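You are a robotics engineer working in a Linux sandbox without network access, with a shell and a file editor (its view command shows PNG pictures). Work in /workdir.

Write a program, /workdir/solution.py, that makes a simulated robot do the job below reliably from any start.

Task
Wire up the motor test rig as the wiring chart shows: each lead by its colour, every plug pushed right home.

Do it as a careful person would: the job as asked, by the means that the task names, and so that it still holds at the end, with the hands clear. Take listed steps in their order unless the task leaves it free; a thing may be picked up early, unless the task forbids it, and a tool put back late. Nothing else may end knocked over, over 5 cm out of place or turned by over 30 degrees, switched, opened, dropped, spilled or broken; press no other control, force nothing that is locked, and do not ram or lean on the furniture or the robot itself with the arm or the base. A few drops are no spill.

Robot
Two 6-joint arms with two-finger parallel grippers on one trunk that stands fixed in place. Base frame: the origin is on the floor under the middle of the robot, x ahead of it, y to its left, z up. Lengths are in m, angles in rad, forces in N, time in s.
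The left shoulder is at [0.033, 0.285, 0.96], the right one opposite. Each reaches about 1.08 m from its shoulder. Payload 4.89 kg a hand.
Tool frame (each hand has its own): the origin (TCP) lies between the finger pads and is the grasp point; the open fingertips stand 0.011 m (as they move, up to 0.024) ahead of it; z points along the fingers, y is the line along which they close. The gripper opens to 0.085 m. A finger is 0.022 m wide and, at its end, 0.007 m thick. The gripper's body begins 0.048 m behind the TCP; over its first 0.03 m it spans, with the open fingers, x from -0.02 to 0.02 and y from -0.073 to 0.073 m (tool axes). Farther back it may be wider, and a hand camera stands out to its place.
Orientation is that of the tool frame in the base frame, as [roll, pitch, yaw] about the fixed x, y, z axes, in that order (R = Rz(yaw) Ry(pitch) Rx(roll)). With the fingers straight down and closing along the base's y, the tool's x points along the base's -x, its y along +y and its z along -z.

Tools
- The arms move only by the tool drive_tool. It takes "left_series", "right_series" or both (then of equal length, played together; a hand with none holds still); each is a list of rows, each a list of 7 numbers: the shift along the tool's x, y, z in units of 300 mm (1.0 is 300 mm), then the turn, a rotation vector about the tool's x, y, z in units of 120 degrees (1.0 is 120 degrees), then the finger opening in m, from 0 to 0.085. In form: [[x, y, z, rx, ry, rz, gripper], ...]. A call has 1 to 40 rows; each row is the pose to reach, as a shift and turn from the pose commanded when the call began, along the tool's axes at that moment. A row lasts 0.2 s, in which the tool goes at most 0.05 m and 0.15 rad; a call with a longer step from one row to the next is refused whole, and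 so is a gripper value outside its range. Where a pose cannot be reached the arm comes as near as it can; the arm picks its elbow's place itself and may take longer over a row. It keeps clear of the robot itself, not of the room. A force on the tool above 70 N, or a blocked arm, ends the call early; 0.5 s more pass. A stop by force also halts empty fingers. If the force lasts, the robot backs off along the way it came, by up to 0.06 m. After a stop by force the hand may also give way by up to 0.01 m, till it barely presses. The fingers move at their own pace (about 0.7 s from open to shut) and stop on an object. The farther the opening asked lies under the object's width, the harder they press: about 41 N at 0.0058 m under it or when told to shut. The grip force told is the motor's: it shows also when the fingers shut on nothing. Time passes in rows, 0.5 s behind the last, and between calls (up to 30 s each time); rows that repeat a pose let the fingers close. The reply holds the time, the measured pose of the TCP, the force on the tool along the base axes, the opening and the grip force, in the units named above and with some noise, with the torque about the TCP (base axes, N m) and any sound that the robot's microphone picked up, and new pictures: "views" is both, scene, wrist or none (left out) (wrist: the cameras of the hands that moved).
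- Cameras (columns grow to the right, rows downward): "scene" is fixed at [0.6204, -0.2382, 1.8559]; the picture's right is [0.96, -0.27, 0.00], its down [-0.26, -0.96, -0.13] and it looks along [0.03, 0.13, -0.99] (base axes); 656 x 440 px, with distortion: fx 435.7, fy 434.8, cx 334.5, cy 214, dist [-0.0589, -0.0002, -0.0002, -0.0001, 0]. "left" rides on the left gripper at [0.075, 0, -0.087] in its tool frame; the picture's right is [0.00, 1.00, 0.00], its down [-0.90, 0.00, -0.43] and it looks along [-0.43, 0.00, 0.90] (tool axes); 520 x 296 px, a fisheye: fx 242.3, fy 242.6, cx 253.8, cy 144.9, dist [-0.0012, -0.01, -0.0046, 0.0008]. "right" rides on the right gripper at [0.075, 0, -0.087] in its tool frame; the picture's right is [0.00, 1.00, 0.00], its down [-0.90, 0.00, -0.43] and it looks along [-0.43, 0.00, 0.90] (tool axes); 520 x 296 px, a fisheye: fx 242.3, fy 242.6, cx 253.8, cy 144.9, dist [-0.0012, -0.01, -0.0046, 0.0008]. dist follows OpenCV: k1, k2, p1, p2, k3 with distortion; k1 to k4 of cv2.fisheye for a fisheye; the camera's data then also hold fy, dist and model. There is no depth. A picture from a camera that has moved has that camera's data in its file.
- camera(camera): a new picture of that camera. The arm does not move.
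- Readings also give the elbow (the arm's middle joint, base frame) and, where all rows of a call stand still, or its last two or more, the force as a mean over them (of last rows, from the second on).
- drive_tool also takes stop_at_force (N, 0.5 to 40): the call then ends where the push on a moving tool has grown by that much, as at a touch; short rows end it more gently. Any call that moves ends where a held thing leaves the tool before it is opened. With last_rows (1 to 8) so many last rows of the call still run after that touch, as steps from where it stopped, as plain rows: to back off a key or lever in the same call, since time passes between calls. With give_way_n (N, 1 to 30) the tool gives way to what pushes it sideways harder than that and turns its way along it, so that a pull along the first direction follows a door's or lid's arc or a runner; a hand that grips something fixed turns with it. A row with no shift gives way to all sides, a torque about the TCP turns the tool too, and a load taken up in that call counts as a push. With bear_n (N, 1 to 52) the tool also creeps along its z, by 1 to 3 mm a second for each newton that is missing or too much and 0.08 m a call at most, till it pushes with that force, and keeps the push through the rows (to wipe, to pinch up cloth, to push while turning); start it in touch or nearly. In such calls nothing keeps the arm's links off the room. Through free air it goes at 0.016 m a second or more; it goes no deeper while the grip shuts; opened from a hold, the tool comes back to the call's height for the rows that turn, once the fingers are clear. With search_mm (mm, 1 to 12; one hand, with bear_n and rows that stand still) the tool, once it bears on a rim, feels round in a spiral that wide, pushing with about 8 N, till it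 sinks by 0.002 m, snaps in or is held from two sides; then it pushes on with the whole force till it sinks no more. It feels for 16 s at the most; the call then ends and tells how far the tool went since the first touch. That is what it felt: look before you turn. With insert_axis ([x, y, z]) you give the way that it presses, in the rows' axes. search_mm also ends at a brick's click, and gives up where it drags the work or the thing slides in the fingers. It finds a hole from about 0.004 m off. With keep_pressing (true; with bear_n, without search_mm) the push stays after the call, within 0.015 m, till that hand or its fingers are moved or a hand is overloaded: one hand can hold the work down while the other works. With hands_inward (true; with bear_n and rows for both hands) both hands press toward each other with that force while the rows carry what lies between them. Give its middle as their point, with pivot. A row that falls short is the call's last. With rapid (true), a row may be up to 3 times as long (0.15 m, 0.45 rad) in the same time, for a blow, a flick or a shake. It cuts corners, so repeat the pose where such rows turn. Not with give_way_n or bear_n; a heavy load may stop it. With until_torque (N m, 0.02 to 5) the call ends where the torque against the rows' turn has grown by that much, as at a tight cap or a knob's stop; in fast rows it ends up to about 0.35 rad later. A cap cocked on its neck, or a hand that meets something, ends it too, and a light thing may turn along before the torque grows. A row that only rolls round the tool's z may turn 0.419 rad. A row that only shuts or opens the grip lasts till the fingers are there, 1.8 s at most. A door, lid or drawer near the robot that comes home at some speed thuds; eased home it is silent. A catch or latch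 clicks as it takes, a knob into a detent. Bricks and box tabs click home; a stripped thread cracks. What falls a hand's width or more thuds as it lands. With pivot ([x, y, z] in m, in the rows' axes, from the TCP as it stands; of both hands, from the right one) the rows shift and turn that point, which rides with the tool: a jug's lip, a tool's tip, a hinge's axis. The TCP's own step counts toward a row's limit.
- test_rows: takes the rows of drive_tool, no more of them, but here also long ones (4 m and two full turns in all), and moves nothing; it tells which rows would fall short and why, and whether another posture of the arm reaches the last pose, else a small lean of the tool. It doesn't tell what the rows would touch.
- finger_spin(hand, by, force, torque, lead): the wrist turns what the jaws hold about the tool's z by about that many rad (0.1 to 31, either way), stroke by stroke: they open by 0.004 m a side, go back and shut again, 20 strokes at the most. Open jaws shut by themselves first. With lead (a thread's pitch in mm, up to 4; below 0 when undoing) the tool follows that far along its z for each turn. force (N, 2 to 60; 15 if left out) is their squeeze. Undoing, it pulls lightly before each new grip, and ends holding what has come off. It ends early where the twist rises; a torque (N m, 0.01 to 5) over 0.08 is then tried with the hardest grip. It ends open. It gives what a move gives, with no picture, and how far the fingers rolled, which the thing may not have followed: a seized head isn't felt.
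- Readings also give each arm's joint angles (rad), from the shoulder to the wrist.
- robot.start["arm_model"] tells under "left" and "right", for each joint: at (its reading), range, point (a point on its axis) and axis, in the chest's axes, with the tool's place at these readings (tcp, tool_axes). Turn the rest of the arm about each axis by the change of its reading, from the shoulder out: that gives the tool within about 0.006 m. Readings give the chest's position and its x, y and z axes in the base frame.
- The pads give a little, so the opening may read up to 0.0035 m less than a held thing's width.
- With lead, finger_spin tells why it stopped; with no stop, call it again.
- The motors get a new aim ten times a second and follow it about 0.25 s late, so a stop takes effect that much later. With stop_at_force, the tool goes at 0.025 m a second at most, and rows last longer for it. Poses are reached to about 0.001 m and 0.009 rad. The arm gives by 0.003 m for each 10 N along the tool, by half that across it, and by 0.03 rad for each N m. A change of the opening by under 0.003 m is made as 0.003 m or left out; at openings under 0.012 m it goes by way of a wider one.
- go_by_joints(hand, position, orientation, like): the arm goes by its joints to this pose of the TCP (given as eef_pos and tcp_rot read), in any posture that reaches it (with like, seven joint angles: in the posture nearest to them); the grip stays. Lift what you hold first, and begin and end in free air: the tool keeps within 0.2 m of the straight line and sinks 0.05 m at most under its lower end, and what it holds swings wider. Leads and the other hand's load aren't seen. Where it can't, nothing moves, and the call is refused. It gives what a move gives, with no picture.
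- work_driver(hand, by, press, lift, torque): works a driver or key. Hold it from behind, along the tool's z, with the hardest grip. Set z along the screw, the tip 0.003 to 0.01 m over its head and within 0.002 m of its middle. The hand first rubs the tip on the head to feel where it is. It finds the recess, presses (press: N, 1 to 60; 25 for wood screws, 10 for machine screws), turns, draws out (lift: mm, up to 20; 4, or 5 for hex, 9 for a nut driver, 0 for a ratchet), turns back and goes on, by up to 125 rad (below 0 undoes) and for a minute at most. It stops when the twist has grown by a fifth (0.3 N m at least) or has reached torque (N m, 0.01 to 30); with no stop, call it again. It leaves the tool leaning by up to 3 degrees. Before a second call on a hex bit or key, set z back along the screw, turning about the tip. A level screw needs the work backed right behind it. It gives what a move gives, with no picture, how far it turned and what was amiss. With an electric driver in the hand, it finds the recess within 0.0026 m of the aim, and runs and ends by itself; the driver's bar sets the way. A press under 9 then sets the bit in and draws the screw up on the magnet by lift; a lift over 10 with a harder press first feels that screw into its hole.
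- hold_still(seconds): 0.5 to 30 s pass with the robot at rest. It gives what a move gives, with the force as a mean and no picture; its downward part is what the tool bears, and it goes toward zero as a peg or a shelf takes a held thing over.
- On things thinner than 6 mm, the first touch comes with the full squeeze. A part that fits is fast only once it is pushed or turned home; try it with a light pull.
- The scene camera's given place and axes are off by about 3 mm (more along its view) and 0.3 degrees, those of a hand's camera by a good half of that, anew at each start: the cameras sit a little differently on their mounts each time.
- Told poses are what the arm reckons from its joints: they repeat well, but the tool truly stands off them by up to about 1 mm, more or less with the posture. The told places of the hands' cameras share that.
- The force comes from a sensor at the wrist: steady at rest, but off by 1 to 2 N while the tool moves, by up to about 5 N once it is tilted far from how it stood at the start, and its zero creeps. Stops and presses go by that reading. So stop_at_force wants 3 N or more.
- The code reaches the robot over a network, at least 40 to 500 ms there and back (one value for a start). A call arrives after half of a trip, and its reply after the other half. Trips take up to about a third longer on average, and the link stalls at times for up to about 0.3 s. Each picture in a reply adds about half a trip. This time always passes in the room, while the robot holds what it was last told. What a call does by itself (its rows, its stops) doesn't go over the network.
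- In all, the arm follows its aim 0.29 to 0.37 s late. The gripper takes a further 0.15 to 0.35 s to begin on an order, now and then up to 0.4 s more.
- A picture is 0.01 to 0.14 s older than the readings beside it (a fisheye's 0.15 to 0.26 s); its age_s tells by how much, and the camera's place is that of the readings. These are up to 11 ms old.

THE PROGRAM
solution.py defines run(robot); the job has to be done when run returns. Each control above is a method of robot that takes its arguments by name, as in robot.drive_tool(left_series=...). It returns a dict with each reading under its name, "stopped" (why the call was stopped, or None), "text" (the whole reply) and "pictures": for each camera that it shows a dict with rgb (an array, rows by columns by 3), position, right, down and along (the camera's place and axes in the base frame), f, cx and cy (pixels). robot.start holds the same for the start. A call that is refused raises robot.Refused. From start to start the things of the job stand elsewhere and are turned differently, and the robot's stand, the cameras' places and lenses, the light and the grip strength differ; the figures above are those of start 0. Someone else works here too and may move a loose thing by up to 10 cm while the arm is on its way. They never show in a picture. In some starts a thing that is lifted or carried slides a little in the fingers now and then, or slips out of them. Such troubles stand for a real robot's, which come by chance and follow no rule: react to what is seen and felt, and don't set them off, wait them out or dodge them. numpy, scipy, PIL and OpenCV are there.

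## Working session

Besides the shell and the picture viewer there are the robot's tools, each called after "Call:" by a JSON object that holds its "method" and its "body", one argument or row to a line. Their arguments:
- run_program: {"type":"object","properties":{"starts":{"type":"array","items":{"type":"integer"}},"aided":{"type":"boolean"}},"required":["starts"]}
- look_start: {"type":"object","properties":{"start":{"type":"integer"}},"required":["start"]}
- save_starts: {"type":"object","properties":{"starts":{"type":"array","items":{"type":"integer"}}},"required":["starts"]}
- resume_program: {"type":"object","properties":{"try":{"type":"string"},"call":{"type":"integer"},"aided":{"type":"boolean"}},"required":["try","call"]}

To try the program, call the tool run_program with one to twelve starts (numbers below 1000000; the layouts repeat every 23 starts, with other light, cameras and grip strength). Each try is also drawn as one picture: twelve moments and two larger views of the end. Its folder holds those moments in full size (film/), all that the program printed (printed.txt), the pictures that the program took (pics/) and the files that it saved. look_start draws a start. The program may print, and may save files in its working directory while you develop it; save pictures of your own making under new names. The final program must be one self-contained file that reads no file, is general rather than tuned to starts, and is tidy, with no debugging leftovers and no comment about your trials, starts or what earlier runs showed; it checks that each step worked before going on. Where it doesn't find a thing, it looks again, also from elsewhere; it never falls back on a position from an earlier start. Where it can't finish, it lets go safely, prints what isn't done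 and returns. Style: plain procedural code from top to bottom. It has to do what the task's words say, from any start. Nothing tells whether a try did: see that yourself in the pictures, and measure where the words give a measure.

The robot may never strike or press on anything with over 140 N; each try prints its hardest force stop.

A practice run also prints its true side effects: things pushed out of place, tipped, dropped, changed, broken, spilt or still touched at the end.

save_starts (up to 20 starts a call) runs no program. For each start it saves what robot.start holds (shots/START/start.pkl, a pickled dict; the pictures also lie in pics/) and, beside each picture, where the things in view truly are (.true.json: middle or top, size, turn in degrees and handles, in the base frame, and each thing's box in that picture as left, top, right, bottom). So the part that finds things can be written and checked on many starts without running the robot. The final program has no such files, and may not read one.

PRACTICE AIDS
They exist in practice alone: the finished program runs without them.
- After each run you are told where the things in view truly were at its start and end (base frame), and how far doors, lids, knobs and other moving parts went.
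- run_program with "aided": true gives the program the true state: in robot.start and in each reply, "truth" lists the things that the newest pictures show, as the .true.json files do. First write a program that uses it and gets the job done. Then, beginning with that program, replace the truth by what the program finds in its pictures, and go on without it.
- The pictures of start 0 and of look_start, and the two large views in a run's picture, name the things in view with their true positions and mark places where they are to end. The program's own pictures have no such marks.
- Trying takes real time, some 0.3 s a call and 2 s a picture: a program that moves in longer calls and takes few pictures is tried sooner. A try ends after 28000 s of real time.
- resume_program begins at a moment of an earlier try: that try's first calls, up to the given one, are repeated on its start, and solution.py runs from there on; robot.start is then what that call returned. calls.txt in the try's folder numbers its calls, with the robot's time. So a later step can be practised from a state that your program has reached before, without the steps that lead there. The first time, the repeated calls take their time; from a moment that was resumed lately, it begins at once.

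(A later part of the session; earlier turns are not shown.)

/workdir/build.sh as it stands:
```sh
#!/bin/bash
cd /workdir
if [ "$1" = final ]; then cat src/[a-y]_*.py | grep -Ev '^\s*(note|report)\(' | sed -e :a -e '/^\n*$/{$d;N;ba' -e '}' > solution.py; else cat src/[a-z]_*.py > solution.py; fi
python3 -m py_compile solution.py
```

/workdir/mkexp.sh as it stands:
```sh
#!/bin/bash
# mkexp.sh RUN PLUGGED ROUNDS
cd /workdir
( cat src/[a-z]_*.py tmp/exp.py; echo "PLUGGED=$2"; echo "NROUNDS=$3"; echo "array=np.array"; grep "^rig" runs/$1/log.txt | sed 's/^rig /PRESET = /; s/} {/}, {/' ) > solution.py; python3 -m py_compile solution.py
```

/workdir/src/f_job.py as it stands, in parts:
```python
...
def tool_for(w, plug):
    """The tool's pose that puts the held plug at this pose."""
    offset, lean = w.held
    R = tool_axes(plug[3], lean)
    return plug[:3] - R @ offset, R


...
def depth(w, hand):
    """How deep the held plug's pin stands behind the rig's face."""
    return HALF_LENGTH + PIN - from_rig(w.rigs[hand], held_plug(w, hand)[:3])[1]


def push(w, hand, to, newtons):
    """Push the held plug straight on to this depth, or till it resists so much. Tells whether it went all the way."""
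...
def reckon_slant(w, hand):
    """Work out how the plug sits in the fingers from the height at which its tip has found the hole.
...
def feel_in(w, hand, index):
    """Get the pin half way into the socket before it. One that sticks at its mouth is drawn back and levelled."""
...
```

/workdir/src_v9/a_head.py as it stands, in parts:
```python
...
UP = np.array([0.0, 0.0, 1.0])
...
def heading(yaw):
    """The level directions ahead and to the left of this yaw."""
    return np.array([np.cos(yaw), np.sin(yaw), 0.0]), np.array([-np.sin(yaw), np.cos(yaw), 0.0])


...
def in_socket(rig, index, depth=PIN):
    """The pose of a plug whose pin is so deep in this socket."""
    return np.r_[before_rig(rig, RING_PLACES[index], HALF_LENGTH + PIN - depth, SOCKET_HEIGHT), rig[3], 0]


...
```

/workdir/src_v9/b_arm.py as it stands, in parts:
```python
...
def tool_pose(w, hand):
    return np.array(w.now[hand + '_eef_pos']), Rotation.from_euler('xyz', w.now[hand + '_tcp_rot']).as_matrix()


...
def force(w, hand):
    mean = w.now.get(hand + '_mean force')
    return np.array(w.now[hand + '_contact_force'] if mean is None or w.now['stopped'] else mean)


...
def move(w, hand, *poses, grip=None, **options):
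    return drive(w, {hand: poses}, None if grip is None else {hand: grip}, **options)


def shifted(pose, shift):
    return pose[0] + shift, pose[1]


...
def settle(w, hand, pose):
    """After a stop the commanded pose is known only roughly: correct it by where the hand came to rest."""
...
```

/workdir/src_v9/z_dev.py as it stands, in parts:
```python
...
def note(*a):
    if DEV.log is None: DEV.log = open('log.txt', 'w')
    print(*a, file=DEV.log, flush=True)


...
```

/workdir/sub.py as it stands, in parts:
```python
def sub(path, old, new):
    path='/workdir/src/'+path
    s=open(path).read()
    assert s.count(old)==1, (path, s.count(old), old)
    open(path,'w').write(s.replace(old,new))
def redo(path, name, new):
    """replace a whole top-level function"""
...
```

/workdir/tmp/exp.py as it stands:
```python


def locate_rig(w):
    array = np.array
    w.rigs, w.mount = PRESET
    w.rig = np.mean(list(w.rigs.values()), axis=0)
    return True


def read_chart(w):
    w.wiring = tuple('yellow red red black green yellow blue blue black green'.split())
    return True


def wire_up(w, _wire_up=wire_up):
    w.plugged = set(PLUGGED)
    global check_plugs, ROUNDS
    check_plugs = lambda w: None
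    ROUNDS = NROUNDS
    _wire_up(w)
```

```bash
cd /workdir && sed -n 323,345p src/f_job.py; ls runs | tail -8; grep -n -A14 "searched" runs/033*/log.txt | head -80; cat t56.py
```

```text
def push_home(w, hand, index, forces=(28, 38)):
    """Push the held plug till it snaps home, let go, and look. One that still stands out is taken again.

    The view of the plug at home is noted: from the same place, the least slide shows later.
    """
    w.sounds.discard('snap')
    for newtons in forces:
        push(w, hand, PIN + 0.0045 * newtons / 10, min(newtons + 6, 40))
        slid = newtons < 30 and depth(w, hand) > PIN + 0.002
        if 'snap' not in w.sounds and (slid or depth(w, hand) < 0.013):
            return False
        set_grip(w, hand, AJAR)
        view = shifted(w.aim[hand], 0.06 * UP)
        move(w, hand, view, step=0.02)
        gap = gap_at(look(w, hand), w.wiring[index], w.rigs[hand], index)
        report(w, f'gap {gap}', hand, w.wiring[index], in_socket(w.rigs[hand], index), 0)
        if gap is None:
            w.views[index] = []
            return 'snap' in w.sounds or newtons > 30
        if gap < 0.003 and ('snap' in w.sounds or newtons > 30):
            w.views[index] = [(hand, view, gap + 0.0006)]
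            return True
030_start3007
030_start3008
030_start3009
030_start3010
030_start3011
031_start3010
032_start3004
033_start2005
34:searched 11.8 [-1.7  0.4 -0.8]
35-      c25 t531.0 r [ 0.825 -0.011  0.818] e[-1.1  1.   4.2] r[  1. -12.   2.] F[-7.  0.  8.] w0.0141 
36-      c26 t535.1 r [ 0.837 -0.011  0.811] e[-8.   1.  -2.6] r[-4. 16.  3.] F[-27.  -2.  -1.] w0.0141 
37-push 0.0306 34 True depth 23.0 [-26.7  -1.6  -0.6] set()
38-      c27 t536.7 r [ 0.837 -0.011  0.811] e[ 0.   0.  -0.1] r[-1. -4. -0.] F[-3. -0. -0.] w0.0141 
39-      c28 t541.1 r [ 0.802 -0.011  0.84 ] e[ 0.2  0.1 -0.6] r[-1. -0. -0.] F[-1. -0. -1.] w0.0141 
40-      c29 t547.9 r [ 0.683 -0.072  0.84 ] e[ 0.7 -0.  -0.6] r[-1. -3.  1.] F[-0.  0. -0.] w0.0141 
41-      c30 t549.7 r [ 0.683 -0.072  0.789] e[ 0.4 -0.  -0.2] r[-1. -3.  1.] F[-0.  0.  0.] w0.0141 
42-      c31 t552.5 r [ 0.683 -0.072  0.769] e[ 0.5  0.1 -0.2] r[-1. -3.  1.] F[-0.  0.  1.] w0.0141 
43-      c32 t554.5 r [ 0.683 -0.072  0.769] e[ 0.5  0.1 -0.2] r[-1. -3.  1.] F[-0. -0.  0.] w0.0258 
44-      c33 t556.5 r [ 0.682 -0.072  0.86 ] e[-0.2 -0.  -0.7] r[-1. -3.  1.] F[-1. -0. -0.] w0.0258 
45-      c34 t560.0 l [0.78  0.086 0.979] e[-0.7 -0.8 -1. ] r[4. 1. 2.] F[ 1. -1.  0.] w0.0847 r [ 0.78  -0.194  0.98 ] e[-0.7 -0.5 -0.2] r[-2. -2.  2.] F[-1.  0.  0.] w0.0851 
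46-ROUND 2 missing set() tries {4: 2}
47-socket 0 yellow [0.752 0.035 0.747 1.067 0.   ]
48-      c37 t564.8 l [0.747 0.028 0.867] e[-0.7 -0.3 -0.2] r[ 3.  3. -1.] F[ 1.  1. -1.] w0.0262 r [ 0.531 -0.354  1.069] e[-0.4 -0.1 -1.2] r[-0. -3.  4.] F[-1.  0. -0.] w0.0851 
--
67:searched 15.6 [-0.4 -0.2 -0.4]
68-      c49 t603.4 l [0.83  0.247 0.812] e[-0.3  1.1  0.1] r[ 2. -1. -1.] F[-1.  2.  1.] w0.0141 
69-      TEXT ['heard: snap'] 'snap'
70-      c50 t607.0 l [0.837 0.247 0.811] e[-8.5  0.8 -0.1] r[ 3. 24. -0.] F[-28.   5.   6.] w0.0141 
71-push 0.0306 34 True depth 21.9 [-28.5   4.7   5.9] {'snap'}
72-      c51 t608.6 l [0.837 0.247 0.811] e[0. 0. 0.] r[-0.  2. -0.] F[-2.  1.  0.] w0.0141 
73-      c52 t610.5 l [0.837 0.247 0.811] e[0. 0. 0.] r[-0.  2. -0.] F[ 0.  0. -0.] w0.0258 
74-      c53 t612.5 l [0.838 0.247 0.871] e[ 0.1  0.5 -0.3] r[-0.  2. -0.] F[ 1.  0. -0.] w0.0258 
75-  p014 gap -0.0012609750674567217 l yellow [0.843 0.246 0.792 0.003 0.   ] ov 0.00 err [-2.  -1.7 -0.2 -0.8  0. ]
76-      c55 t615.2 l [0.838 0.247 1.02 ] e[ 0.2  0.4 -0.2] r[-3. -3.  1.] F[ 0.  0. -0.] w0.0851 r [ 0.531 -0.354  1.069] e[-0.2  0.1 -1.4] r[-0. -3.  4.] F[-1.  0. -0.] w0.0851 
77-real time 1157
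import re,glob,numpy as np
for d in sorted(glob.glob('runs/0[123][0-9]_*')):
    if int(d[5:8]) not in (12,15,19,24,25,28,30): continue
    L=open(d+'/log.txt').read().split('\n')
    for i,l in enumerate(L):
        if not l.startswith('searched'): continue
        c=next(x for x in L[i::-1] if x.startswith('      c'))
        c0=next(x for x in L[i::-1] if x.startswith('      c') and x!=c)
        g=lambda c,k: np.array(re.search(k+r'\[(.*?)\]',c)[1].split(),float)
        e,r=g(c,' e')+g(c0,' e')*[0,1,1],g(c,' r')+g(c0,' r')
        front=next(x for x in L[i::-1] if ' front ' in x); m=re.search(r'held-err \[(.*?)\]',front)
        j=next((k for k in range(i,len(L)) if L[k].startswith('ROUND')),len(L))
        pushes=[' '.join(x.split()[3:6])+(' snap' if 'snap' in x else '') for x in L[i:j] if x.startswith('push')]
        print(d[5:],front.split()[3],'rise %.1f side %.1f'%(e[2]-r[1]*0.043,e[1]+r[2]*0.043),'dz %.1f ry %.0f rz %.0f'%(e[2],r[1],r[2]),l.split()[1],m and m[1].split()[2::2],re.search(r'\): (.{14})',c) and re.search(r'\): (.{14})',c)[1],pushes[:2])
```

```bash
cd /workdir && python3 t56.py | cut -c1-200; sed -n 1,36p runs/033*/log.txt | cut -c1-220
```

```text
012_start118 blue rise -0.0 side -0.5 dz 1.1 ry 26 rz 0 13.7 ['0.9', '0.'] it sank and be ['False depth 14.2', 'False depth 21.2 snap']
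012_start121 red rise 0.2 side 0.7 dz 1.6 ry 32 rz 7 13.3 ['0.8', '-0.2'] it sank and be ['False depth 13.5', 'False depth 19.5 snap']
015_start158 black rise 4.1 side 1.4 dz 8.6 ry 105 rz 42 5.5 ['0.3', '-11.9'] it sank and be ['False depth 5.8']
015_start158 black rise 2.9 side -0.1 dz 3.7 ry 18 rz -39 5.5 ['0.2', '-10.'] it sank and be ['False depth 6.0']
019_start177 red rise 0.2 side 0.7 dz 1.3 ry 26 rz 5 13.4 ['0.2', '-1.2'] it sank and be ['False depth 15.5', 'False depth 19.2 snap']
019_start183 red rise -0.1 side 0.1 dz 1.2 ry 30 rz 2 13.3 ['0.3', '-0.1'] it sank and be ['True depth 20.9 snap']
024_start1012 green rise 0.1 side -0.1 dz 1.2 ry 26 rz 3 12.8 ['2.', '-1.3'] it sank and be ['False depth 13.0', 'False depth 19.3 snap']
024_start1014 red rise 0.0 side 0.7 dz 1.2 ry 27 rz 6 14.1 ['0.8', '-0.5'] it sank and be ['False depth 19.6 snap']
024_start1019 yellow rise 0.6 side -0.2 dz 1.6 ry 23 rz -4 12.2 ['-0.8', '-2.'] it sank and be ['True depth 20.7 snap']
024_start1032 red rise -0.0 side 1.2 dz 0.8 ry 19 rz 2 14.2 ['-0.8', '0.1'] it sank and be ['True depth 20.3 snap']
024_start1032 green rise 0.5 side 0.0 dz 0.9 ry 10 rz 5 14.9 ['-0.', '0.5'] it sank and be ['True depth 20.8 snap']
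025_start2011 red rise -0.1 side 0.9 dz 1.1 ry 28 rz -13 13.2 ['-0.3', '-0.1'] it sank and be ['True depth 21.7 snap']
025_start2021 black rise 2.3 side 0.6 dz 4.6 ry 53 rz -5 5.0 ['-0.1', '-10.2'] it sank and be ['True depth 22.6', 'True depth 25.3 snap']
025_start2023 blue rise -5.6 side 0.0 dz -4.7 ry 21 rz 7 6.0 ['-2.5', '8.'] it sank and be ['False depth 9.5']
030_start3004 blue rise -5.2 side -0.0 dz -4.4 ry 19 rz -8 6.0 None it sank and be ['False depth 8.3']
030_start3004 blue rise -0.0 side 0.1 dz 1.4 ry 33 rz -11 13.9 None it sank and be ['True depth 20.1 snap']
030_start3005 black rise 0.1 side 0.1 dz 1.3 ry 29 rz -7 13.7 None it sank and be ['False depth 13.9', 'False depth 20.7 snap']
030_start3010 black rise 4.2 side -0.5 dz 7.6 ry 79 rz -7 6.6 None it sank and be ['True depth 22.2']
030_start3010 black rise 3.6 side 0.8 dz 4.6 ry 24 rz 28 5.0 None it sank and be ['True depth 21.8']
030_start3010 black rise 4.1 side 0.2 dz 5.9 ry 43 rz -9 6.1 None it sank and be ['True depth 21.5']
030_start3010 black rise 6.4 side -1.5 dz 7.8 ry 32 rz 3 8.7 None None ['True depth 23.7']
030_start3010 black rise 1.4 side -0.3 dz 4.5 ry 73 rz -29 6.9 None it sank and be ['True depth 24.3', 'True depth 25.6 snap']
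rig {'left': array([0.86002393, 0.24616266, 0.79177036, 0.00273748]), 'right': array([ 0.86027573,  0.24731617,  0.79220888, -0.00002477])} {'left': array([ 0.00072427, -0.00002345,  0.00001598]), 'right': array([ 0.0017
      c1 t461.3 l [0.73  0.146 1.01 ] e[ 0.  -0.3  0.1] r[ 2. -2.  2.] F[ 1.  0. -0.] w0.0847 r [ 0.731 -0.254  1.01 ] e[ 0.2 -0.3 -0.5] r[6. 1. 2.] F[-1.  0. -0.] w0.0847 
ROUND 0 missing {0} tries {}
socket 4 green [ 0.729 -0.216  0.747  1.191  0.   ]
      c4 t466.4 r [ 0.726 -0.224  0.867] e[ 0.1 -0.1 -0.2] r[ 1.  7. -3.] F[-1.  1. -0.] w0.0262 l [0.53  0.366 1.07 ] e[-0.3 -0.5  0.3] r[4. 2. 0.] F[ 1. -0. -0.] w0.0847 
  p003 high r green [ 0.728 -0.204  0.749  1.305  0.003] ov 0.78 err [ -5.7   2.4   1.2 176.8 -12.8]
take missed [0.25, 0.45, 0.1, 0.6]
      c6 t468.5 r [ 0.726 -0.224  0.867] e[ 0.1 -0.1 -0. ] r[ 1.  7. -3.] F[-1.  0.  0.] w0.0262 
      c7 t470.1 r [ 0.726 -0.224  0.867] e[ 0.1 -0.1 -0. ] r[ 1.  7. -3.] F[-1.  0.  0.] w0.0262 
      c8 t473.5 l [0.66  0.246 0.98 ] e[ 0.  -0.2  0.3] r[-2. -1.  0.] F[ 0. -0. -1.] w0.0847 r [ 0.662 -0.353  0.98 ] e[ 0.5  0.4 -0.2] r[-0.  6.  2.] F[-1.  0.  0.] w0.0851 
ROUND 1 missing {0} tries {4: 1}
socket 4 green [ 0.727 -0.208  0.747 -1.889  0.   ]
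      c11 t479.3 r [ 0.73  -0.201  0.867] e[ 0.2  0.1 -0.4] r[-3.  7.  1.] F[-1.  0. -0.] w0.0262 l [0.53  0.366 1.07 ] e[ 0.2 -0.5  0.1] r[2. 2. 0.] F[ 1.  0. -0.] w0.0847 
  p006 high r green [ 0.725 -0.21   0.747 -1.804  0.   ] ov 0.90 err [  0.7   0.7  -1.2  -1.3 -13. ]
way [0.25, 0.0, 0.0, 1.0] 527
      c13 t481.8 r [ 0.727 -0.202  0.801] e[-0.1  0.2 -0.1] r[-1. -1. -3.] F[-1.  1.  0.] w0.0000 
      c14 t484.6 r [ 0.727 -0.202  0.783] e[-0.4  0.7  1.3] r[-0. -2. -3.] F[-2.  1.  4.] w0.0000 
      c15 t486.6 r [ 0.727 -0.202  0.781] e[-0.3  0.7 -0.6] r[-0. -2. -3.] F[-1.  0.  1.] w0.0258 
      c16 t488.9 r [ 0.727 -0.202  0.768] e[-0.5  0.5  0.8] r[-1. -3. -2.] F[-1. -1.  3.] w0.0258 
short 0.0
  p007 down r green [ 0.727 -0.211  0.747 -1.916 -0.002] ov 0.76 err [ 0.8  1.  -1.5 -1.8 -7.1]
off [-0.0001  0.0021 -0.0001] False
      c18 t491.4 r [ 0.728 -0.202  0.769] e[0.6 0.1 1.3] r[ 4. -2. -3.] F[ 1. -0.  4.] w0.0141 
touch 0.0141
      c19 t493.4 r [ 0.728 -0.202  0.769] e[0.9 0.1 1.3] r[ 2.  0. -3.] F[2. 0. 4.] w0.0141 
free 17 0.144
      c20 t496.4 r [ 0.71  -0.18   0.769] e[ 0.3  0.6 -0.6] r[ 1.  4. -2.] F[-1.  0.  0.] w0.0141 
take held [0.25, 0.45, 0.1]
      c21 t511.1 r [ 0.805 -0.012  0.813] e[-0.3  0.2 -0.4] r[ 2.  5. -0.] F[-1. -0.  0.] w0.0141 
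  p008 front r green [ 0.816 -0.011  0.792  0.014 -0.006] ov 0.88 err [  4.1   0.6   0.6   0.8 -13.3] held-err [  0.7   0.5   0.8  -0.  -13.3]
      c23 t515.5 r [ 0.821 -0.011  0.814] e[-4.3  0.3  0.3] r[-1. 14. -2.] F[-1.  0. -0.] w0.0141 stopped in row 15 (right hand): the force on the tool changed by as much as was asked; the
push 0.011 10 False depth 6.8 [-1.4  0.3 -0.3] set()
      c24 t529.4 r [ 0.828 -0.011  0.823] e[7.  0.8 9.1] r[15. 89. -8.] F[-2.  0. -1.] w0.0141 stopped in row 3 (right hand): it sank and bears again, or is held from two sides; the com
searched 11.8 [-1.7  0.4 -0.8]
      c25 t531.0 r [ 0.825 -0.011  0.818] e[-1.1  1.   4.2] r[  1. -12.   2.] F[-7.  0.  8.] w0.0141 
      c26 t535.1 r [ 0.837 -0.011  0.811] e[-8.   1.  -2.6] r[-4. 16.  3.] F[-27.  -2.  -1.] w0.0141 
```

```bash
cd /workdir && python3 - <<'E'
from sub import *
redo('f_job.py','feel_in','''def feel_in(w, hand, index):
    """Get the pin half way into the socket before it. One that goes in aslant is drawn back and levelled."""
    rig = w.rigs[hand]
    ahead = heading(rig[3])[0]
    for _ in range(3):
        push(w, hand, 0.011, 10)
        if not -0.004 < depth(w, hand) < 0.009:
            return depth(w, hand) > 0
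        before = tool_pose(w, hand)[0]
        move(w, hand, w.aim[hand], bear_n=10, search_mm=5, insert_axis=(w.aim[hand][1].T @ ahead).tolist())
        w.aim[hand] = tool_pose(w, hand)
        note('searched', round(depth(w, hand) * 1000, 1), force(w, hand).round(1))
        if depth(w, hand) > 0.011 and abs((w.aim[hand][0] - before) @ UP) < 0.003:
            return move(w, hand, tool_for(w, in_socket(rig, index, depth(w, hand))))
        if depth(w, hand) < 0.003:
            return False
        reckon_slant(w, hand)
        near = tool_for(w, in_socket(rig, index, -0.008))
        move(w, hand, shifted(w.aim[hand], -(depth(w, hand) + 0.01) * ahead), near, step=0.005)
        settle(w, hand, near)
    return False
''')
E
sed -n 288,316p src/f_job.py; ./mkexp.sh 025_start2005 "[1,2,3,5,6,7,8,9]" 3
```

```text
    middle = tip + high * UP - (HALF_LENGTH + PIN) * axes_of(plug[3], plug[4] + slant)[:, 0]
    w.held = R.T @ (middle - p), w.held[1] - slant
    note('slant', round(high, 4), round(slant, 3))


def feel_in(w, hand, index):
    """Get the pin half way into the socket before it. One that goes in aslant is drawn back and levelled."""
    rig = w.rigs[hand]
    ahead = heading(rig[3])[0]
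    for _ in range(3):
        push(w, hand, 0.011, 10)
        if not -0.004 < depth(w, hand) < 0.009:
            return depth(w, hand) > 0
        before = tool_pose(w, hand)[0]
        move(w, hand, w.aim[hand], bear_n=10, search_mm=5, insert_axis=(w.aim[hand][1].T @ ahead).tolist())
        w.aim[hand] = tool_pose(w, hand)
        note('searched', round(depth(w, hand) * 1000, 1), force(w, hand).round(1))
        if depth(w, hand) > 0.011 and abs((w.aim[hand][0] - before) @ UP) < 0.003:
            return move(w, hand, tool_for(w, in_socket(rig, index, depth(w, hand))))
        if depth(w, hand) < 0.003:
            return False
        reckon_slant(w, hand)
        near = tool_for(w, in_socket(rig, index, -0.008))
        move(w, hand, shifted(w.aim[hand], -(depth(w, hand) + 0.01) * ahead), near, step=0.005)
        settle(w, hand, near)
    return False


def grip_at_rig(w, hand, index, gap):
```

Call:
{"method": "resume_program", "body": {
  "try": "025_start2005",
  "call": 202,
  "aided": true
}}

```text
start 2005: the program ran to its end; ended at 648 s after 63 calls; force stops 0; side effects: none; picture: runs/034_start2005/film.png
truly, at the start (base frame, m): red lead middle [0.606, 0.386, 0.742]; red plug middle [0.732, 0.346, 0.747], turned -123.0 degrees; red plug middle [0.692, 0.286, 0.747], turned -123.0 degrees; yellow lead middle [0.679, 0.154, 0.743]; yellow plug middle [0.811, 0.159, 0.747], turned -104.0 degrees; yellow plug middle [0.794, 0.089, 0.747], turned -104.0 degrees; black lead middle [0.663, -0.074, 0.743]; black plug middle [0.764, 0.004, 0.747], turned -71.0 degrees; black plug middle [0.8, -0.064, 0.747], turned -70.0 degrees; green lead middle [0.633, -0.09, 0.743]; green plug middle [0.754, -0.143, 0.747], turned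 -125.0 degrees; green plug middle [0.711, -0.199, 0.747], turned -127.0 degrees; blue lead middle [0.643, -0.31, 0.743]; blue plug middle [0.774, -0.293, 0.747], turned -99.0 degrees; blue plug middle [0.763, -0.364, 0.747], turned -99.0 degrees
truly, at the end (base frame, m): red lead middle [0.733, 0.145, 0.759]; red plug middle [0.854, 0.192, 0.792], turned -90.0 degrees; red plug middle [0.854, 0.101, 0.792], turned -90.0 degrees; yellow lead middle [0.772, 0.055, 0.774]; yellow plug middle [0.854, 0.248, 0.792], turned -89.0 degrees; yellow plug middle [0.854, -0.102, 0.792], turned -90.0 degrees; black lead middle [0.77, -0.113, 0.77]; black plug middle [0.854, 0.045, 0.792], turned -90.0 degrees; black plug middle [0.854, -0.297, 0.792], turned -91.0 degrees; green lead middle [0.785, -0.165, 0.767]; green plug middle [0.762, -0.041, 0.748], turned 82.0 degrees; green plug middle [0.854, -0.351, 0.792], turned -91.0 degrees; blue lead middle [0.749, -0.154, 0.764]; blue plug middle [0.854, -0.243, 0.792], turned -90.0 degrees; wiring chart middle [1.137, 0.004, 0.873], turned -92.0 degrees
truly, parts that move: radio tuning knob turns from 0 (shut) to 270 (open) degrees: 0 at the start, 0 to 0 on the way, 0 at the end
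Not done: socket 5 from the left lacks its green plug.
```

```bash
cd /workdir && cat runs/034*/log.txt | cut -c1-220 | sed -n 1,90p
```

```text
rig {'left': array([0.86002393, 0.24616266, 0.79177036, 0.00273748]), 'right': array([ 0.86027573,  0.24731617,  0.79220888, -0.00002477])} {'left': array([ 0.00072427, -0.00002345,  0.00001598]), 'right': array([ 0.0017
      c1 t461.3 l [0.73  0.146 1.01 ] e[ 0.  -0.3  0.1] r[ 2. -2.  2.] F[ 1.  0. -0.] w0.0847 r [ 0.731 -0.254  1.01 ] e[ 0.2 -0.3 -0.5] r[6. 1. 2.] F[-1.  0. -0.] w0.0847 
ROUND 0 missing {0} tries {}
socket 4 green [ 0.726 -0.211  0.747 -1.857  0.   ]
      c4 t467.0 r [ 0.728 -0.203  0.867] e[-0.3  0.5 -0.1] r[ 5.  2. -1.] F[-1.  0. -0.] w0.0262 l [0.529 0.366 1.07 ] e[-0.6  0.   0. ] r[2. 0. 0.] F[ 1. -0. -0.] w0.0847 
  p003 high r green [ 0.725 -0.211  0.746 -1.809 -0.003] ov 0.90 err [  1.1   0.6  -1.6  -1.7 -13.2]
way [0.25, 0.0, 0.0, 1.0] 499
      c6 t469.5 r [ 0.728 -0.203  0.801] e[ 0.5 -0.1 -0. ] r[4. 8. 1.] F[-0.  0.  0.] w0.0000 
      c7 t472.3 r [ 0.728 -0.203  0.782] e[0.6 0.3 0.4] r[4. 7. 1.] F[-1.  0.  1.] w0.0000 
      c8 t474.5 r [ 0.728 -0.203  0.781] e[ 0.6  0.3 -0.7] r[4. 7. 1.] F[-1.  0.  1.] w0.0258 
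      c9 t476.9 r [ 0.727 -0.203  0.767] e[-0.3 -0.3 -0.3] r[4. 7. 1.] F[-0.  0.  1.] w0.0258 
short 0.0
  p004 down r green [ 0.725 -0.211  0.747 -1.894 -0.002] ov 0.78 err [  1.4   0.5  -1.   -0.5 -11.1]
off [ 0.0005 -0.0003 -0.0001] False
      c11 t479.4 r [ 0.727 -0.203  0.768] e[-0.2  0.2  0.1] r[3. 4. 2.] F[ 0. -0.  1.] w0.0152 
touch 0.0152
      c12 t481.4 r [ 0.727 -0.203  0.767] e[ 0.1 -0.  -0.1] r[ 1.  3. -0.] F[ 1. -1.  2.] w0.0141 
free 9 0.144
      c13 t484.3 r [ 0.71  -0.181  0.77 ] e[ 0.6 -0.2  0.9] r[ 0.  1. -1.] F[ 2. -2.  2.] w0.0141 
take held [0.25, 0.45, 0.1]
      c14 t499.1 r [ 0.805 -0.012  0.812] e[ 0.2  0.2 -0.1] r[2. 6. 1.] F[-1.  0. -0.] w0.0141 
  p005 front r green [ 0.818 -0.011  0.792  0.028 -0.004] ov 0.85 err [  4.3   0.7   1.1   1.6 -14.2] held-err [  0.1   0.5   1.2   0.1 -14.3]
      c16 t503.5 r [ 0.821 -0.011  0.812] e[-2.7  0.4 -0.5] r[-2. 16. -2.] F[-2.  0. -0.] w0.0141 stopped in row 15 (right hand): the force on the tool changed by as much as was asked; the
push 0.011 10 False depth 7.9 [-2.2  0.3 -0.5] set()
      c17 t521.1 r [ 0.826 -0.011  0.82 ] e[5.  0.6 8.1] r[ 3. 35. -1.] F[-9. -0.  0.] w0.0141 
searched 12.2 [-8.6 -0.3  0.5]
slant -0.0052 -0.288
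      c18 t525.7 r [ 0.804 -0.011  0.804] e[4.7 0.8 1. ] r[ 12. -17.   3.] F[-1.  0. -0.] w0.0141 
      c19 t527.3 r [ 0.799 -0.012  0.802] e[ 0.2 -0.3 -0.2] r[ 0. -1.  4.] F[-0. -0. -1.] w0.0141 
      c20 t531.1 r [ 0.815 -0.012  0.803] e[-2.9  0.2  0.5] r[-1.  4.  3.] F[-2.  0. -1.] w0.0141 stopped in row 15 (right hand): the force on the tool changed by as much as was asked; the
push 0.011 10 False depth 7.8 [-2.   0.1 -1.1] set()
      c21 t538.0 r [ 0.828 -0.011  0.807] e[13.1  0.8  3.5] r[-4. 16. -3.] F[-2.  0. -1.] w0.0141 stopped in row 3 (right hand): it sank and bears again, or is held from two sides; the com
searched 20.7 [-1.7  0.3 -1.1]
slant -0.0029 -0.162
      c22 t542.0 r [ 0.798 -0.012  0.796] e[ 0.4 -0.1 -0.4] r[-3. -0.  3.] F[-1.  0. -1.] w0.0141 
      c23 t546.0 r [ 0.816 -0.011  0.798] e[-0.3  0.5  1.2] r[-1. -5.  6.] F[-5.  1.  1.] w0.0141 
push 0.011 10 True depth 10.4 [-4.6  1.   1. ] set()
      c24 t550.1 r [ 0.827 -0.011  0.795] e[-9.2  0.9 -1.5] r[-5. 17.  4.] F[-30.  -2.   0.] w0.0141 
push 0.0306 34 True depth 21.6 [-29.8  -1.6   0.4] set()
      c25 t551.7 r [ 0.827 -0.011  0.796] e[0.  0.  0.2] r[1. 4. 1.] F[-2.  1. -0.] w0.0141 
      c26 t556.1 r [ 0.793 -0.011  0.825] e[ 0.6 -0.  -0.4] r[ 2. -1. -1.] F[-0. -0. -1.] w0.0141 
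      c27 t563.3 r [ 0.673 -0.092  0.825] e[ 0.3  0.1 -0.3] r[1. 5. 5.] F[-0. -0. -1.] w0.0141 
      c28 t564.9 r [ 0.673 -0.091  0.789] e[0.3 0.4 0.2] r[ 3. -2.  5.] F[ 0.  1. -1.] w0.0141 
      c29 t567.7 r [ 0.673 -0.091  0.769] e[ 0.1  0.3 -0.2] r[ 3. -2.  5.] F[ 0. -0.  0.] w0.0141 
      c30 t569.7 r [ 0.673 -0.091  0.769] e[ 0.1  0.3 -0.2] r[ 3. -2.  5.] F[-0. -0. -1.] w0.0258 
      c31 t571.7 r [ 0.673 -0.091  0.86 ] e[0.3 0.5 0.2] r[ 3. -2.  5.] F[-0.  0. -1.] w0.0258 
      c32 t574.6 l [0.659 0.247 0.98 ] e[-0.8  0.5 -0.7] r[-2.  3.  2.] F[ 1. -0. -0.] w0.0847 r [ 0.661 -0.354  0.98 ] e[-0.2  0.   0.2] r[4. 1. 3.] F[-1. -0.  0.] w0.0851 
ROUND 1 missing {0} tries {4: 1}
socket 4 green [ 0.671 -0.1    0.747  0.957  0.   ]
      c35 t579.0 r [ 0.667 -0.106  0.867] e[ 0.5  0.4 -0.4] r[-3. -0. -1.] F[-0.  0. -0.] w0.0262 l [0.529 0.366 1.07 ] e[-0.6 -0.1  0.1] r[2. 0. 0.] F[ 1. -0. -0.] w0.0847 
  p008 high r green [ 0.672 -0.1    0.748  0.95   0.001] ov 0.84 err [-0.5 -4.3 -0.6 26.4 -7.9]
way [0.25, 0.016, 0.0, 0.0] 463
      c37 t581.7 r [ 0.677 -0.093  0.787] e[ 0.2  0.2 -0.4] r[-3. -0.  4.] F[-0.  0.  0.] w0.0262 
      c38 t584.5 r [ 0.677 -0.093  0.767] e[ 0.3  0.3 -0. ] r[-3. -0.  4.] F[-1.  0.  0.] w0.0262 
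short 0.0
      c39 t587.5 r [ 0.668 -0.106  0.767] e[ 0.5  0.3 -0.5] r[-3. -0.  4.] F[-1. -0. -0.] w0.0262 
  p009 down r green [ 0.661 -0.115  0.747  1.241  0.001] ov 0.83 err [ 2.  -4.5 -0.4 34.1 -8. ]
off [-0.0179  0.     -0.    ] True
take missed [0.25, 0.45, 0.1, 0.6]
      c41 t589.6 r [ 0.668 -0.106  0.767] e[ 0.5  0.2 -0.5] r[-3. -0.  4.] F[-1. -0. -0.] w0.0262 
      c42 t591.6 r [ 0.667 -0.106  0.86 ] e[ 0.1  0.2 -0.2] r[-3. -0.  4.] F[-1.  0.  0.] w0.0262 
      c43 t595.2 l [0.78  0.086 0.98 ] e[-0.9 -0.1 -0.6] r[ 4. -2.  2.] F[ 1. -0.  0.] w0.0847 r [ 0.781 -0.194  0.98 ] e[-0.1 -0.4 -0.6] r[2. 1. 0.] F[-1. -0.  0.] w0.0851 
ROUND 2 missing set() tries {4: 2}
socket 0 yellow [0.752 0.035 0.747 1.027 0.   ]
      c46 t599.9 l [0.747 0.029 0.866] e[-0.3  0.3 -0.6] r[ 5. -1. -2.] F[ 1.  0. -1.] w0.0262 r [ 0.531 -0.354  1.07 ] e[ 0.3  0.1 -0.6] r[-2. -4.  0.] F[-0.  0.  0.] w0.0851 
  p012 high l yellow [ 0.752  0.035  0.747  1.001 -0.001] ov 0.95 err [-2.1 -0.2  0.   0.3 -0. ]
way [0.25, 0.0, 0.0, 0.0] 396
      c48 t602.6 l [0.747 0.028 0.786] e[-1.   0.6 -0.6] r[ 5. -1.  0.] F[ 0.  1. -0.] w0.0262 
      c49 t605.4 l [0.747 0.028 0.766] e[-0.8  0.5 -0.7] r[ 5. -1.  0.] F[ 0.  0. -0.] w0.0262 
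short 0.0
  p013 down l yellow [0.75  0.032 0.747 1.014 0.002] ov 0.88 err [-5.   0.2  0.   1.1  0.1]
off [-0.0028  0.0005  0.    ] False
      c51 t607.9 l [0.747 0.028 0.766] e[-0.8  0.5 -0.6] r[ 5. -1.  0.] F[ 0.  0. -0.] w0.0152 
touch 0.0152
      c52 t609.9 l [0.747 0.028 0.766] e[-0.8  0.5 -0.6] r[ 5. -1.  0.] F[ 0.  1. -0.] w0.0141 
free 6 0.089
      c53 t612.8 l [0.722 0.015 0.768] e[-1.   0.8 -0.5] r[ 5. -1.  0.] F[ 0.  1. -1.] w0.0141 
take held [0.25, 0.45, 0.1, 0.6]
      c54 t629.8 l [0.807 0.247 0.811] e[-1.   0.7  0.1] r[-2. -0. -2.] F[ 1. -0. -0.] w0.0141 
      c55 t631.4 l [0.808 0.246 0.812] e[ 0.3 -0.   0.4] r[-2. -0. -2.] F[ 1. -0. -0.] w0.0141 
  p014 front l yellow [0.818 0.246 0.793 0.012 0.011] ov 0.93 err [-0.1 -1.2  0.5  0.7  0.6] held-err [-4.7 -1.   0.2  0.1  0. ]
      c57 t635.8 l [0.826 0.247 0.811] e[0.4 0.6 0.2] r[ 4. -2.  7.] F[-2.  3.  2.] w0.0141 
push 0.011 10 True depth 11.1 [-2.5  2.8  1.7] set()
      TEXT ['heard: snap'] 'snap'
      c58 t639.8 l [0.837 0.247 0.811] e[-8.4  0.6 -0. ] r[ 6. 25.  4.] F[-29.   5.   6.] w0.0141 
push 0.0306 34 True depth 21.3 [-28.5   4.9   5.8] {'snap'}
      c59 t641.4 l [0.837 0.247 0.811] e[0.  0.1 0.1] r[1. 1. 1.] F[-3.  1.  1.] w0.0141 
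      c60 t643.2 l [0.837 0.247 0.811] e[0.  0.1 0.1] r[1. 1. 1.] F[0. 0. 0.] w0.0258 
      c61 t645.2 l [0.837 0.246 0.87 ] e[-0.1 -0.5 -0.9] r[1. 1. 1.] F[ 1.  0. -0.] w0.0258 
  p015 gap -0.0011822232219973125 l yellow [0.843 0.246 0.792 0.003 0.   ] ov 0.00 err [-2.  -1.7 -0.2 -0.8  0. ]
```

```bash
cd /workdir && python3 - <<'E'
from sub import *
sub('f_job.py','''        if depth(w, hand) < 0.003:
            return False
        reckon_slant''','''        if not 0.003 < depth(w, hand) < 0.015:
            return depth(w, hand) > 0.003
        reckon_slant''')
E
./mkexp.sh 025_start2005 "[1,2,3,5,6,7,8,9]" 8
```

```text
(no output)
```

Call:
{"method": "resume_program", "body": {
  "try": "025_start2005",
  "call": 202,
  "aided": true
}}

```text
start 2005: the program ran to its end; ended at 610 s after 53 calls; force stops 0; side effects: none; picture: runs/035_start2005/film.png
truly, at the start (base frame, m): red lead middle [0.606, 0.386, 0.742]; red plug middle [0.732, 0.346, 0.747], turned -123.0 degrees; red plug middle [0.692, 0.286, 0.747], turned -123.0 degrees; yellow lead middle [0.679, 0.154, 0.743]; yellow plug middle [0.811, 0.159, 0.747], turned -104.0 degrees; yellow plug middle [0.794, 0.089, 0.747], turned -104.0 degrees; black lead middle [0.663, -0.074, 0.743]; black plug middle [0.764, 0.004, 0.747], turned -71.0 degrees; black plug middle [0.8, -0.064, 0.747], turned -70.0 degrees; green lead middle [0.633, -0.09, 0.743]; green plug middle [0.754, -0.143, 0.747], turned -125.0 degrees; green plug middle [0.711, -0.199, 0.747], turned -127.0 degrees; blue lead middle [0.643, -0.31, 0.743]; blue plug middle [0.774, -0.293, 0.747], turned -99.0 degrees; blue plug middle [0.763, -0.364, 0.747], turned -99.0 degrees
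truly, at the end (base frame, m): red lead middle [0.732, 0.144, 0.76]; red plug middle [0.854, 0.192, 0.792], turned -90.0 degrees; red plug middle [0.854, 0.101, 0.792], turned -90.0 degrees; yellow lead middle [0.778, 0.05, 0.779]; yellow plug middle [0.854, 0.248, 0.792], turned -89.0 degrees; yellow plug middle [0.854, -0.102, 0.792], turned -90.0 degrees; black lead middle [0.771, -0.113, 0.771]; black plug middle [0.854, 0.045, 0.792], turned -90.0 degrees; black plug middle [0.854, -0.297, 0.792], turned -91.0 degrees; green lead middle [0.782, -0.157, 0.774]; green plug middle [0.854, -0.011, 0.792], turned -90.0 degrees; green plug middle [0.854, -0.351, 0.792], turned -91.0 degrees; blue lead middle [0.744, -0.163, 0.764]; blue plug middle [0.854, -0.243, 0.792], turned -90.0 degrees; wiring chart middle [1.137, 0.004, 0.873], turned -92.0 degrees
truly, parts that move: radio tuning knob turns from 0 (shut) to 270 (open) degrees: 0 at the start, 0 to 0 on the way, 0 at the end
All ten plugs are home.
```

```bash
cd /workdir && grep -v "^      c" runs/035*/log.txt | cut -c1-200 | sed -n 1,60p; ./mkexp.sh 030_start3010 "[0,1,2,4,5,6,7,8,9]" 6
```

```text
rig {'left': array([0.86002393, 0.24616266, 0.79177036, 0.00273748]), 'right': array([ 0.86027573,  0.24731617,  0.79220888, -0.00002477])} {'left': array([ 0.00072427, -0.00002345,  0.00001598]), 'ri
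ROUND 0 missing {0} tries {}
socket 4 green [ 0.726 -0.211  0.747 -1.858  0.   ]
  p003 high r green [ 0.725 -0.211  0.746 -1.809 -0.002] ov 0.90 err [  1.2   0.6  -1.5  -1.6 -13.1]
way [0.25, 0.0, 0.0, 1.0] 505
short 0.0
  p004 down r green [ 0.724 -0.211  0.747 -1.886 -0.002] ov 0.76 err [  1.9   0.3   0.2  -1.1 -12.1]
off [ 0.0009 -0.0007 -0.0001] False
touch 0.0152
free 6 0.144
take held [0.25, 0.45, 0.1]
  p005 front r green [ 0.816 -0.011  0.792  0.021 -0.008] ov 0.87 err [  4.    0.6   0.7   1.2 -14.4] held-err [  1.    0.9   0.9   0.  -14.3]
push 0.011 10 False depth 7.0 [-2.4  0.2 -0.1] set()
searched 11.7 [-8.8  0.1  0.9]
slant -0.005 -0.28
push 0.011 10 False depth 7.0 [-1.3  0.3 -1.2] set()
searched 20.3 [-1.4  0.1 -1.4]
      TEXT ['heard: snap'] 'snap'
push 0.0306 34 True depth 25.3 [-16.7  -2.1   0.7] {'snap'}
  p006 gap -0.0009390513155986581 r green [ 0.843 -0.012  0.792 -0.     0.   ] ov 0.00 err [-1.7 -0.7  0.2 -0.   0. ]
ROUND 1 missing {0} tries {4: 1}
ROUND 2 missing {0} tries {4: 1}
ROUND 3 missing set() tries {4: 1}
socket 0 yellow [0.752 0.035 0.747 1.032 0.   ]
  p013 high l yellow [ 0.752  0.035  0.747  1.005 -0.001] ov 0.95 err [-1.5 -1.2 -0.2  0.6 -0. ]
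way [0.25, 0.0, 0.0, 0.0] 387
short 0.0
  p014 down l yellow [0.75  0.033 0.747 1.017 0.002] ov 0.86 err [-4.  -0.6  0.   1.3  0.1]
off [-0.0026  0.0007  0.    ] False
touch 0.0152
free 5 0.089
take held [0.25, 0.45, 0.1, 0.6]
  p015 front l yellow [0.817 0.246 0.792 0.015 0.009] ov 0.92 err [ 1.2 -0.5 -0.1  0.9  0.5] held-err [-3.4 -0.3 -0.4 -0.  -0.1]
push 0.011 10 True depth 9.2 [-4.9  1.3  0.4] {'snap'}
      TEXT ['heard: snap'] 'snap'
push 0.0306 34 True depth 23.4 [-28.3   3.3   4.1] {'snap'}
  p016 gap -0.0010203383869621004 l yellow [0.843 0.246 0.792 0.003 0.   ] ov 0.00 err [-2.  -1.7 -0.2 -0.8  0. ]
real time 320
```

Call:
{"method": "resume_program", "body": {
  "try": "030_start3010",
  "call": 375,
  "aided": true
}}

```text
start 3010: the program ran to its end; ended at 835 s after 25 calls; force stops 0; side effects: none; picture: runs/036_start3010/film.png
truly, at the start (base frame, m): red lead middle [0.646, 0.238, 0.743]; red plug middle [0.769, 0.286, 0.747], turned -85.0 degrees; red plug middle [0.776, 0.214, 0.747], turned -85.0 degrees; yellow lead middle [0.618, 0.018, 0.743]; yellow plug middle [0.724, 0.103, 0.747], turned -69.0 degrees; yellow plug middle [0.744, 0.032, 0.747], turned -64.0 degrees; black lead middle [0.687, -0.106, 0.744]; black plug middle [0.818, -0.071, 0.747], turned -84.0 degrees; black plug middle [0.811, -0.143, 0.747], turned -93.0 degrees; green lead middle [0.643, -0.255, 0.743]; green plug middle [0.773, -0.22, 0.747], turned -93.0 degrees; green plug middle [0.769, -0.291, 0.747], turned -97.0 degrees; blue lead middle [0.638, -0.338, 0.744]; blue plug middle [0.765, -0.374, 0.747], turned -122.0 degrees; blue plug middle [0.728, -0.436, 0.747], turned -121.0 degrees
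truly, at the end (base frame, m): red lead middle [0.732, 0.146, 0.761]; red plug middle [0.854, 0.192, 0.792], turned -90.0 degrees; red plug middle [0.854, 0.101, 0.792], turned -90.0 degrees; yellow lead middle [0.766, 0.066, 0.771]; yellow plug middle [0.854, 0.248, 0.792], turned -90.0 degrees; yellow plug middle [0.854, -0.102, 0.792], turned -90.0 degrees; black lead middle [0.76, -0.125, 0.769]; black plug middle [0.854, 0.045, 0.792], turned -90.0 degrees; black plug middle [0.854, -0.297, 0.792], turned -90.0 degrees; green lead middle [0.762, -0.175, 0.76]; green plug middle [0.854, -0.011, 0.792], turned -90.0 degrees; green plug middle [0.854, -0.351, 0.792], turned -91.0 degrees; blue lead middle [0.73, -0.218, 0.762]; blue plug middle [0.854, -0.158, 0.792], turned -90.0 degrees; blue plug middle [0.854, -0.243, 0.792], turned -90.0 degrees; wiring chart middle [1.144, -0.001, 0.873], turned -89.0 degrees
truly, parts that move: radio tuning knob turns from 0 (shut) to 270 (open) degrees: 0 at the start, 0 to 0 on the way, 0 at the end
All ten plugs are home.
```

```bash
cd /workdir && grep -v "^      c" runs/036*/log.txt | cut -c1-200 | sed -n 2,30p; cp -r src src_v10; ./build.sh final; awk 'length>120' solution.py; wc solution.py; python3 - <<'E'
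import ast,re
src=open('/workdir/solution.py').read()
t=ast.parse(src)
names=[n.name for n in t.body if isinstance(n,ast.FunctionDef)]
for n in t.body:
    if isinstance(n,ast.Assign):
        for x in ast.walk(n.targets[0]):
            if isinstance(x,ast.Name): names.append(x.id)
    if isinstance(n,(ast.Import,ast.ImportFrom)):
        names+= [a.asname or a.name for a in n.names]
for n in names:
    if len(re.findall(r'\b'+n+r'\b',src))<2: print('unused',n)
for f in t.body:
    if isinstance(f,ast.FunctionDef):
        st={x.id for x in ast.walk(f) if isinstance(x,ast.Name) and isinstance(x.ctx,ast.Store)}|{a.arg for a in f.args.args}
        ld={x.id for x in ast.walk(f) if isinstance(x,ast.Name) and isinstance(x.ctx,ast.Load)}
        if st-ld-{'_'}: print(f.name,st-ld-{'_'})
import builtins
alln=set(names)|set(dir(builtins))
for f in t.body:
    if isinstance(f,ast.FunctionDef):
        st={x.id for x in ast.walk(f) if isinstance(x,ast.Name) and isinstance(x.ctx,ast.Store)}|{a.arg for x in ast.walk(f) if isinstance(x,ast.arguments) for a in x.args+x.kwonlyargs+[y for y in (x.vararg,x.kwarg) if y]}|{x.name for x in ast.walk(f) if isinstance(x,ast.FunctionDef)}
        ld={x.id for x in ast.walk(f) if isinstance(x,ast.Name) and isinstance(x.ctx,ast.Load)}
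        if ld-st-alln: print('undefined',f.name,ld-st-alln)
E
grep -n "note\|report\|truth\|open(" solution.py
```

```text
ROUND 0 missing set() tries {}
socket 3 black [ 0.697 -0.073  0.747  0.424  0.   ]
  p003 high l black [ 0.7   -0.071  0.746  0.282  0.001] ov 0.87 err [  0.   -0.5  -0.7   0.2 -14. ]
way [0.25, 0.0, 0.0, 0.0] 256
short 0.0
  p004 down l black [ 0.701 -0.07   0.747  0.262 -0.004] ov 0.59 err [  1.5  -0.4  -0.2  -1.  -14.2]
off [0. 0. 0.] False
touch 0.0148
free 19 0.127
take held [0.25, 0.45, 0.1, 0.6]
  p005 front l black [0.823 0.047 0.792 0.117 0.001] ov 0.64 err [  8.4   2.    0.1   6.7 -15.9] held-err [ -0.1  -0.    0.1  -0.4 -16.2]
push 0.011 10 False depth 1.9 [-2.3  0.4 -0.1] set()
searched 6.6 [-3.2 -0.1 -0.9]
slant -0.0055 -0.3
push 0.011 10 False depth 3.9 [-0.5  0.7  0.4] set()
searched 15.6 [-1.4 -0.4 -0.4]
      TEXT ['heard: snap'] 'snap'
push 0.0306 34 True depth 21.0 [-28.8   5.    5.5] {'snap'}
  p006 gap -0.0015554986793698614 l black [ 0.844  0.045  0.792 -0.003  0.   ] ov 0.00 err [-1.2  0.1 -0.4 -0.2  0. ]
real time 175
 1420  9285 68175 solution.py
unused run
1140:    The view of the plug at home is noted: from the same place, the least slide shows later.
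```

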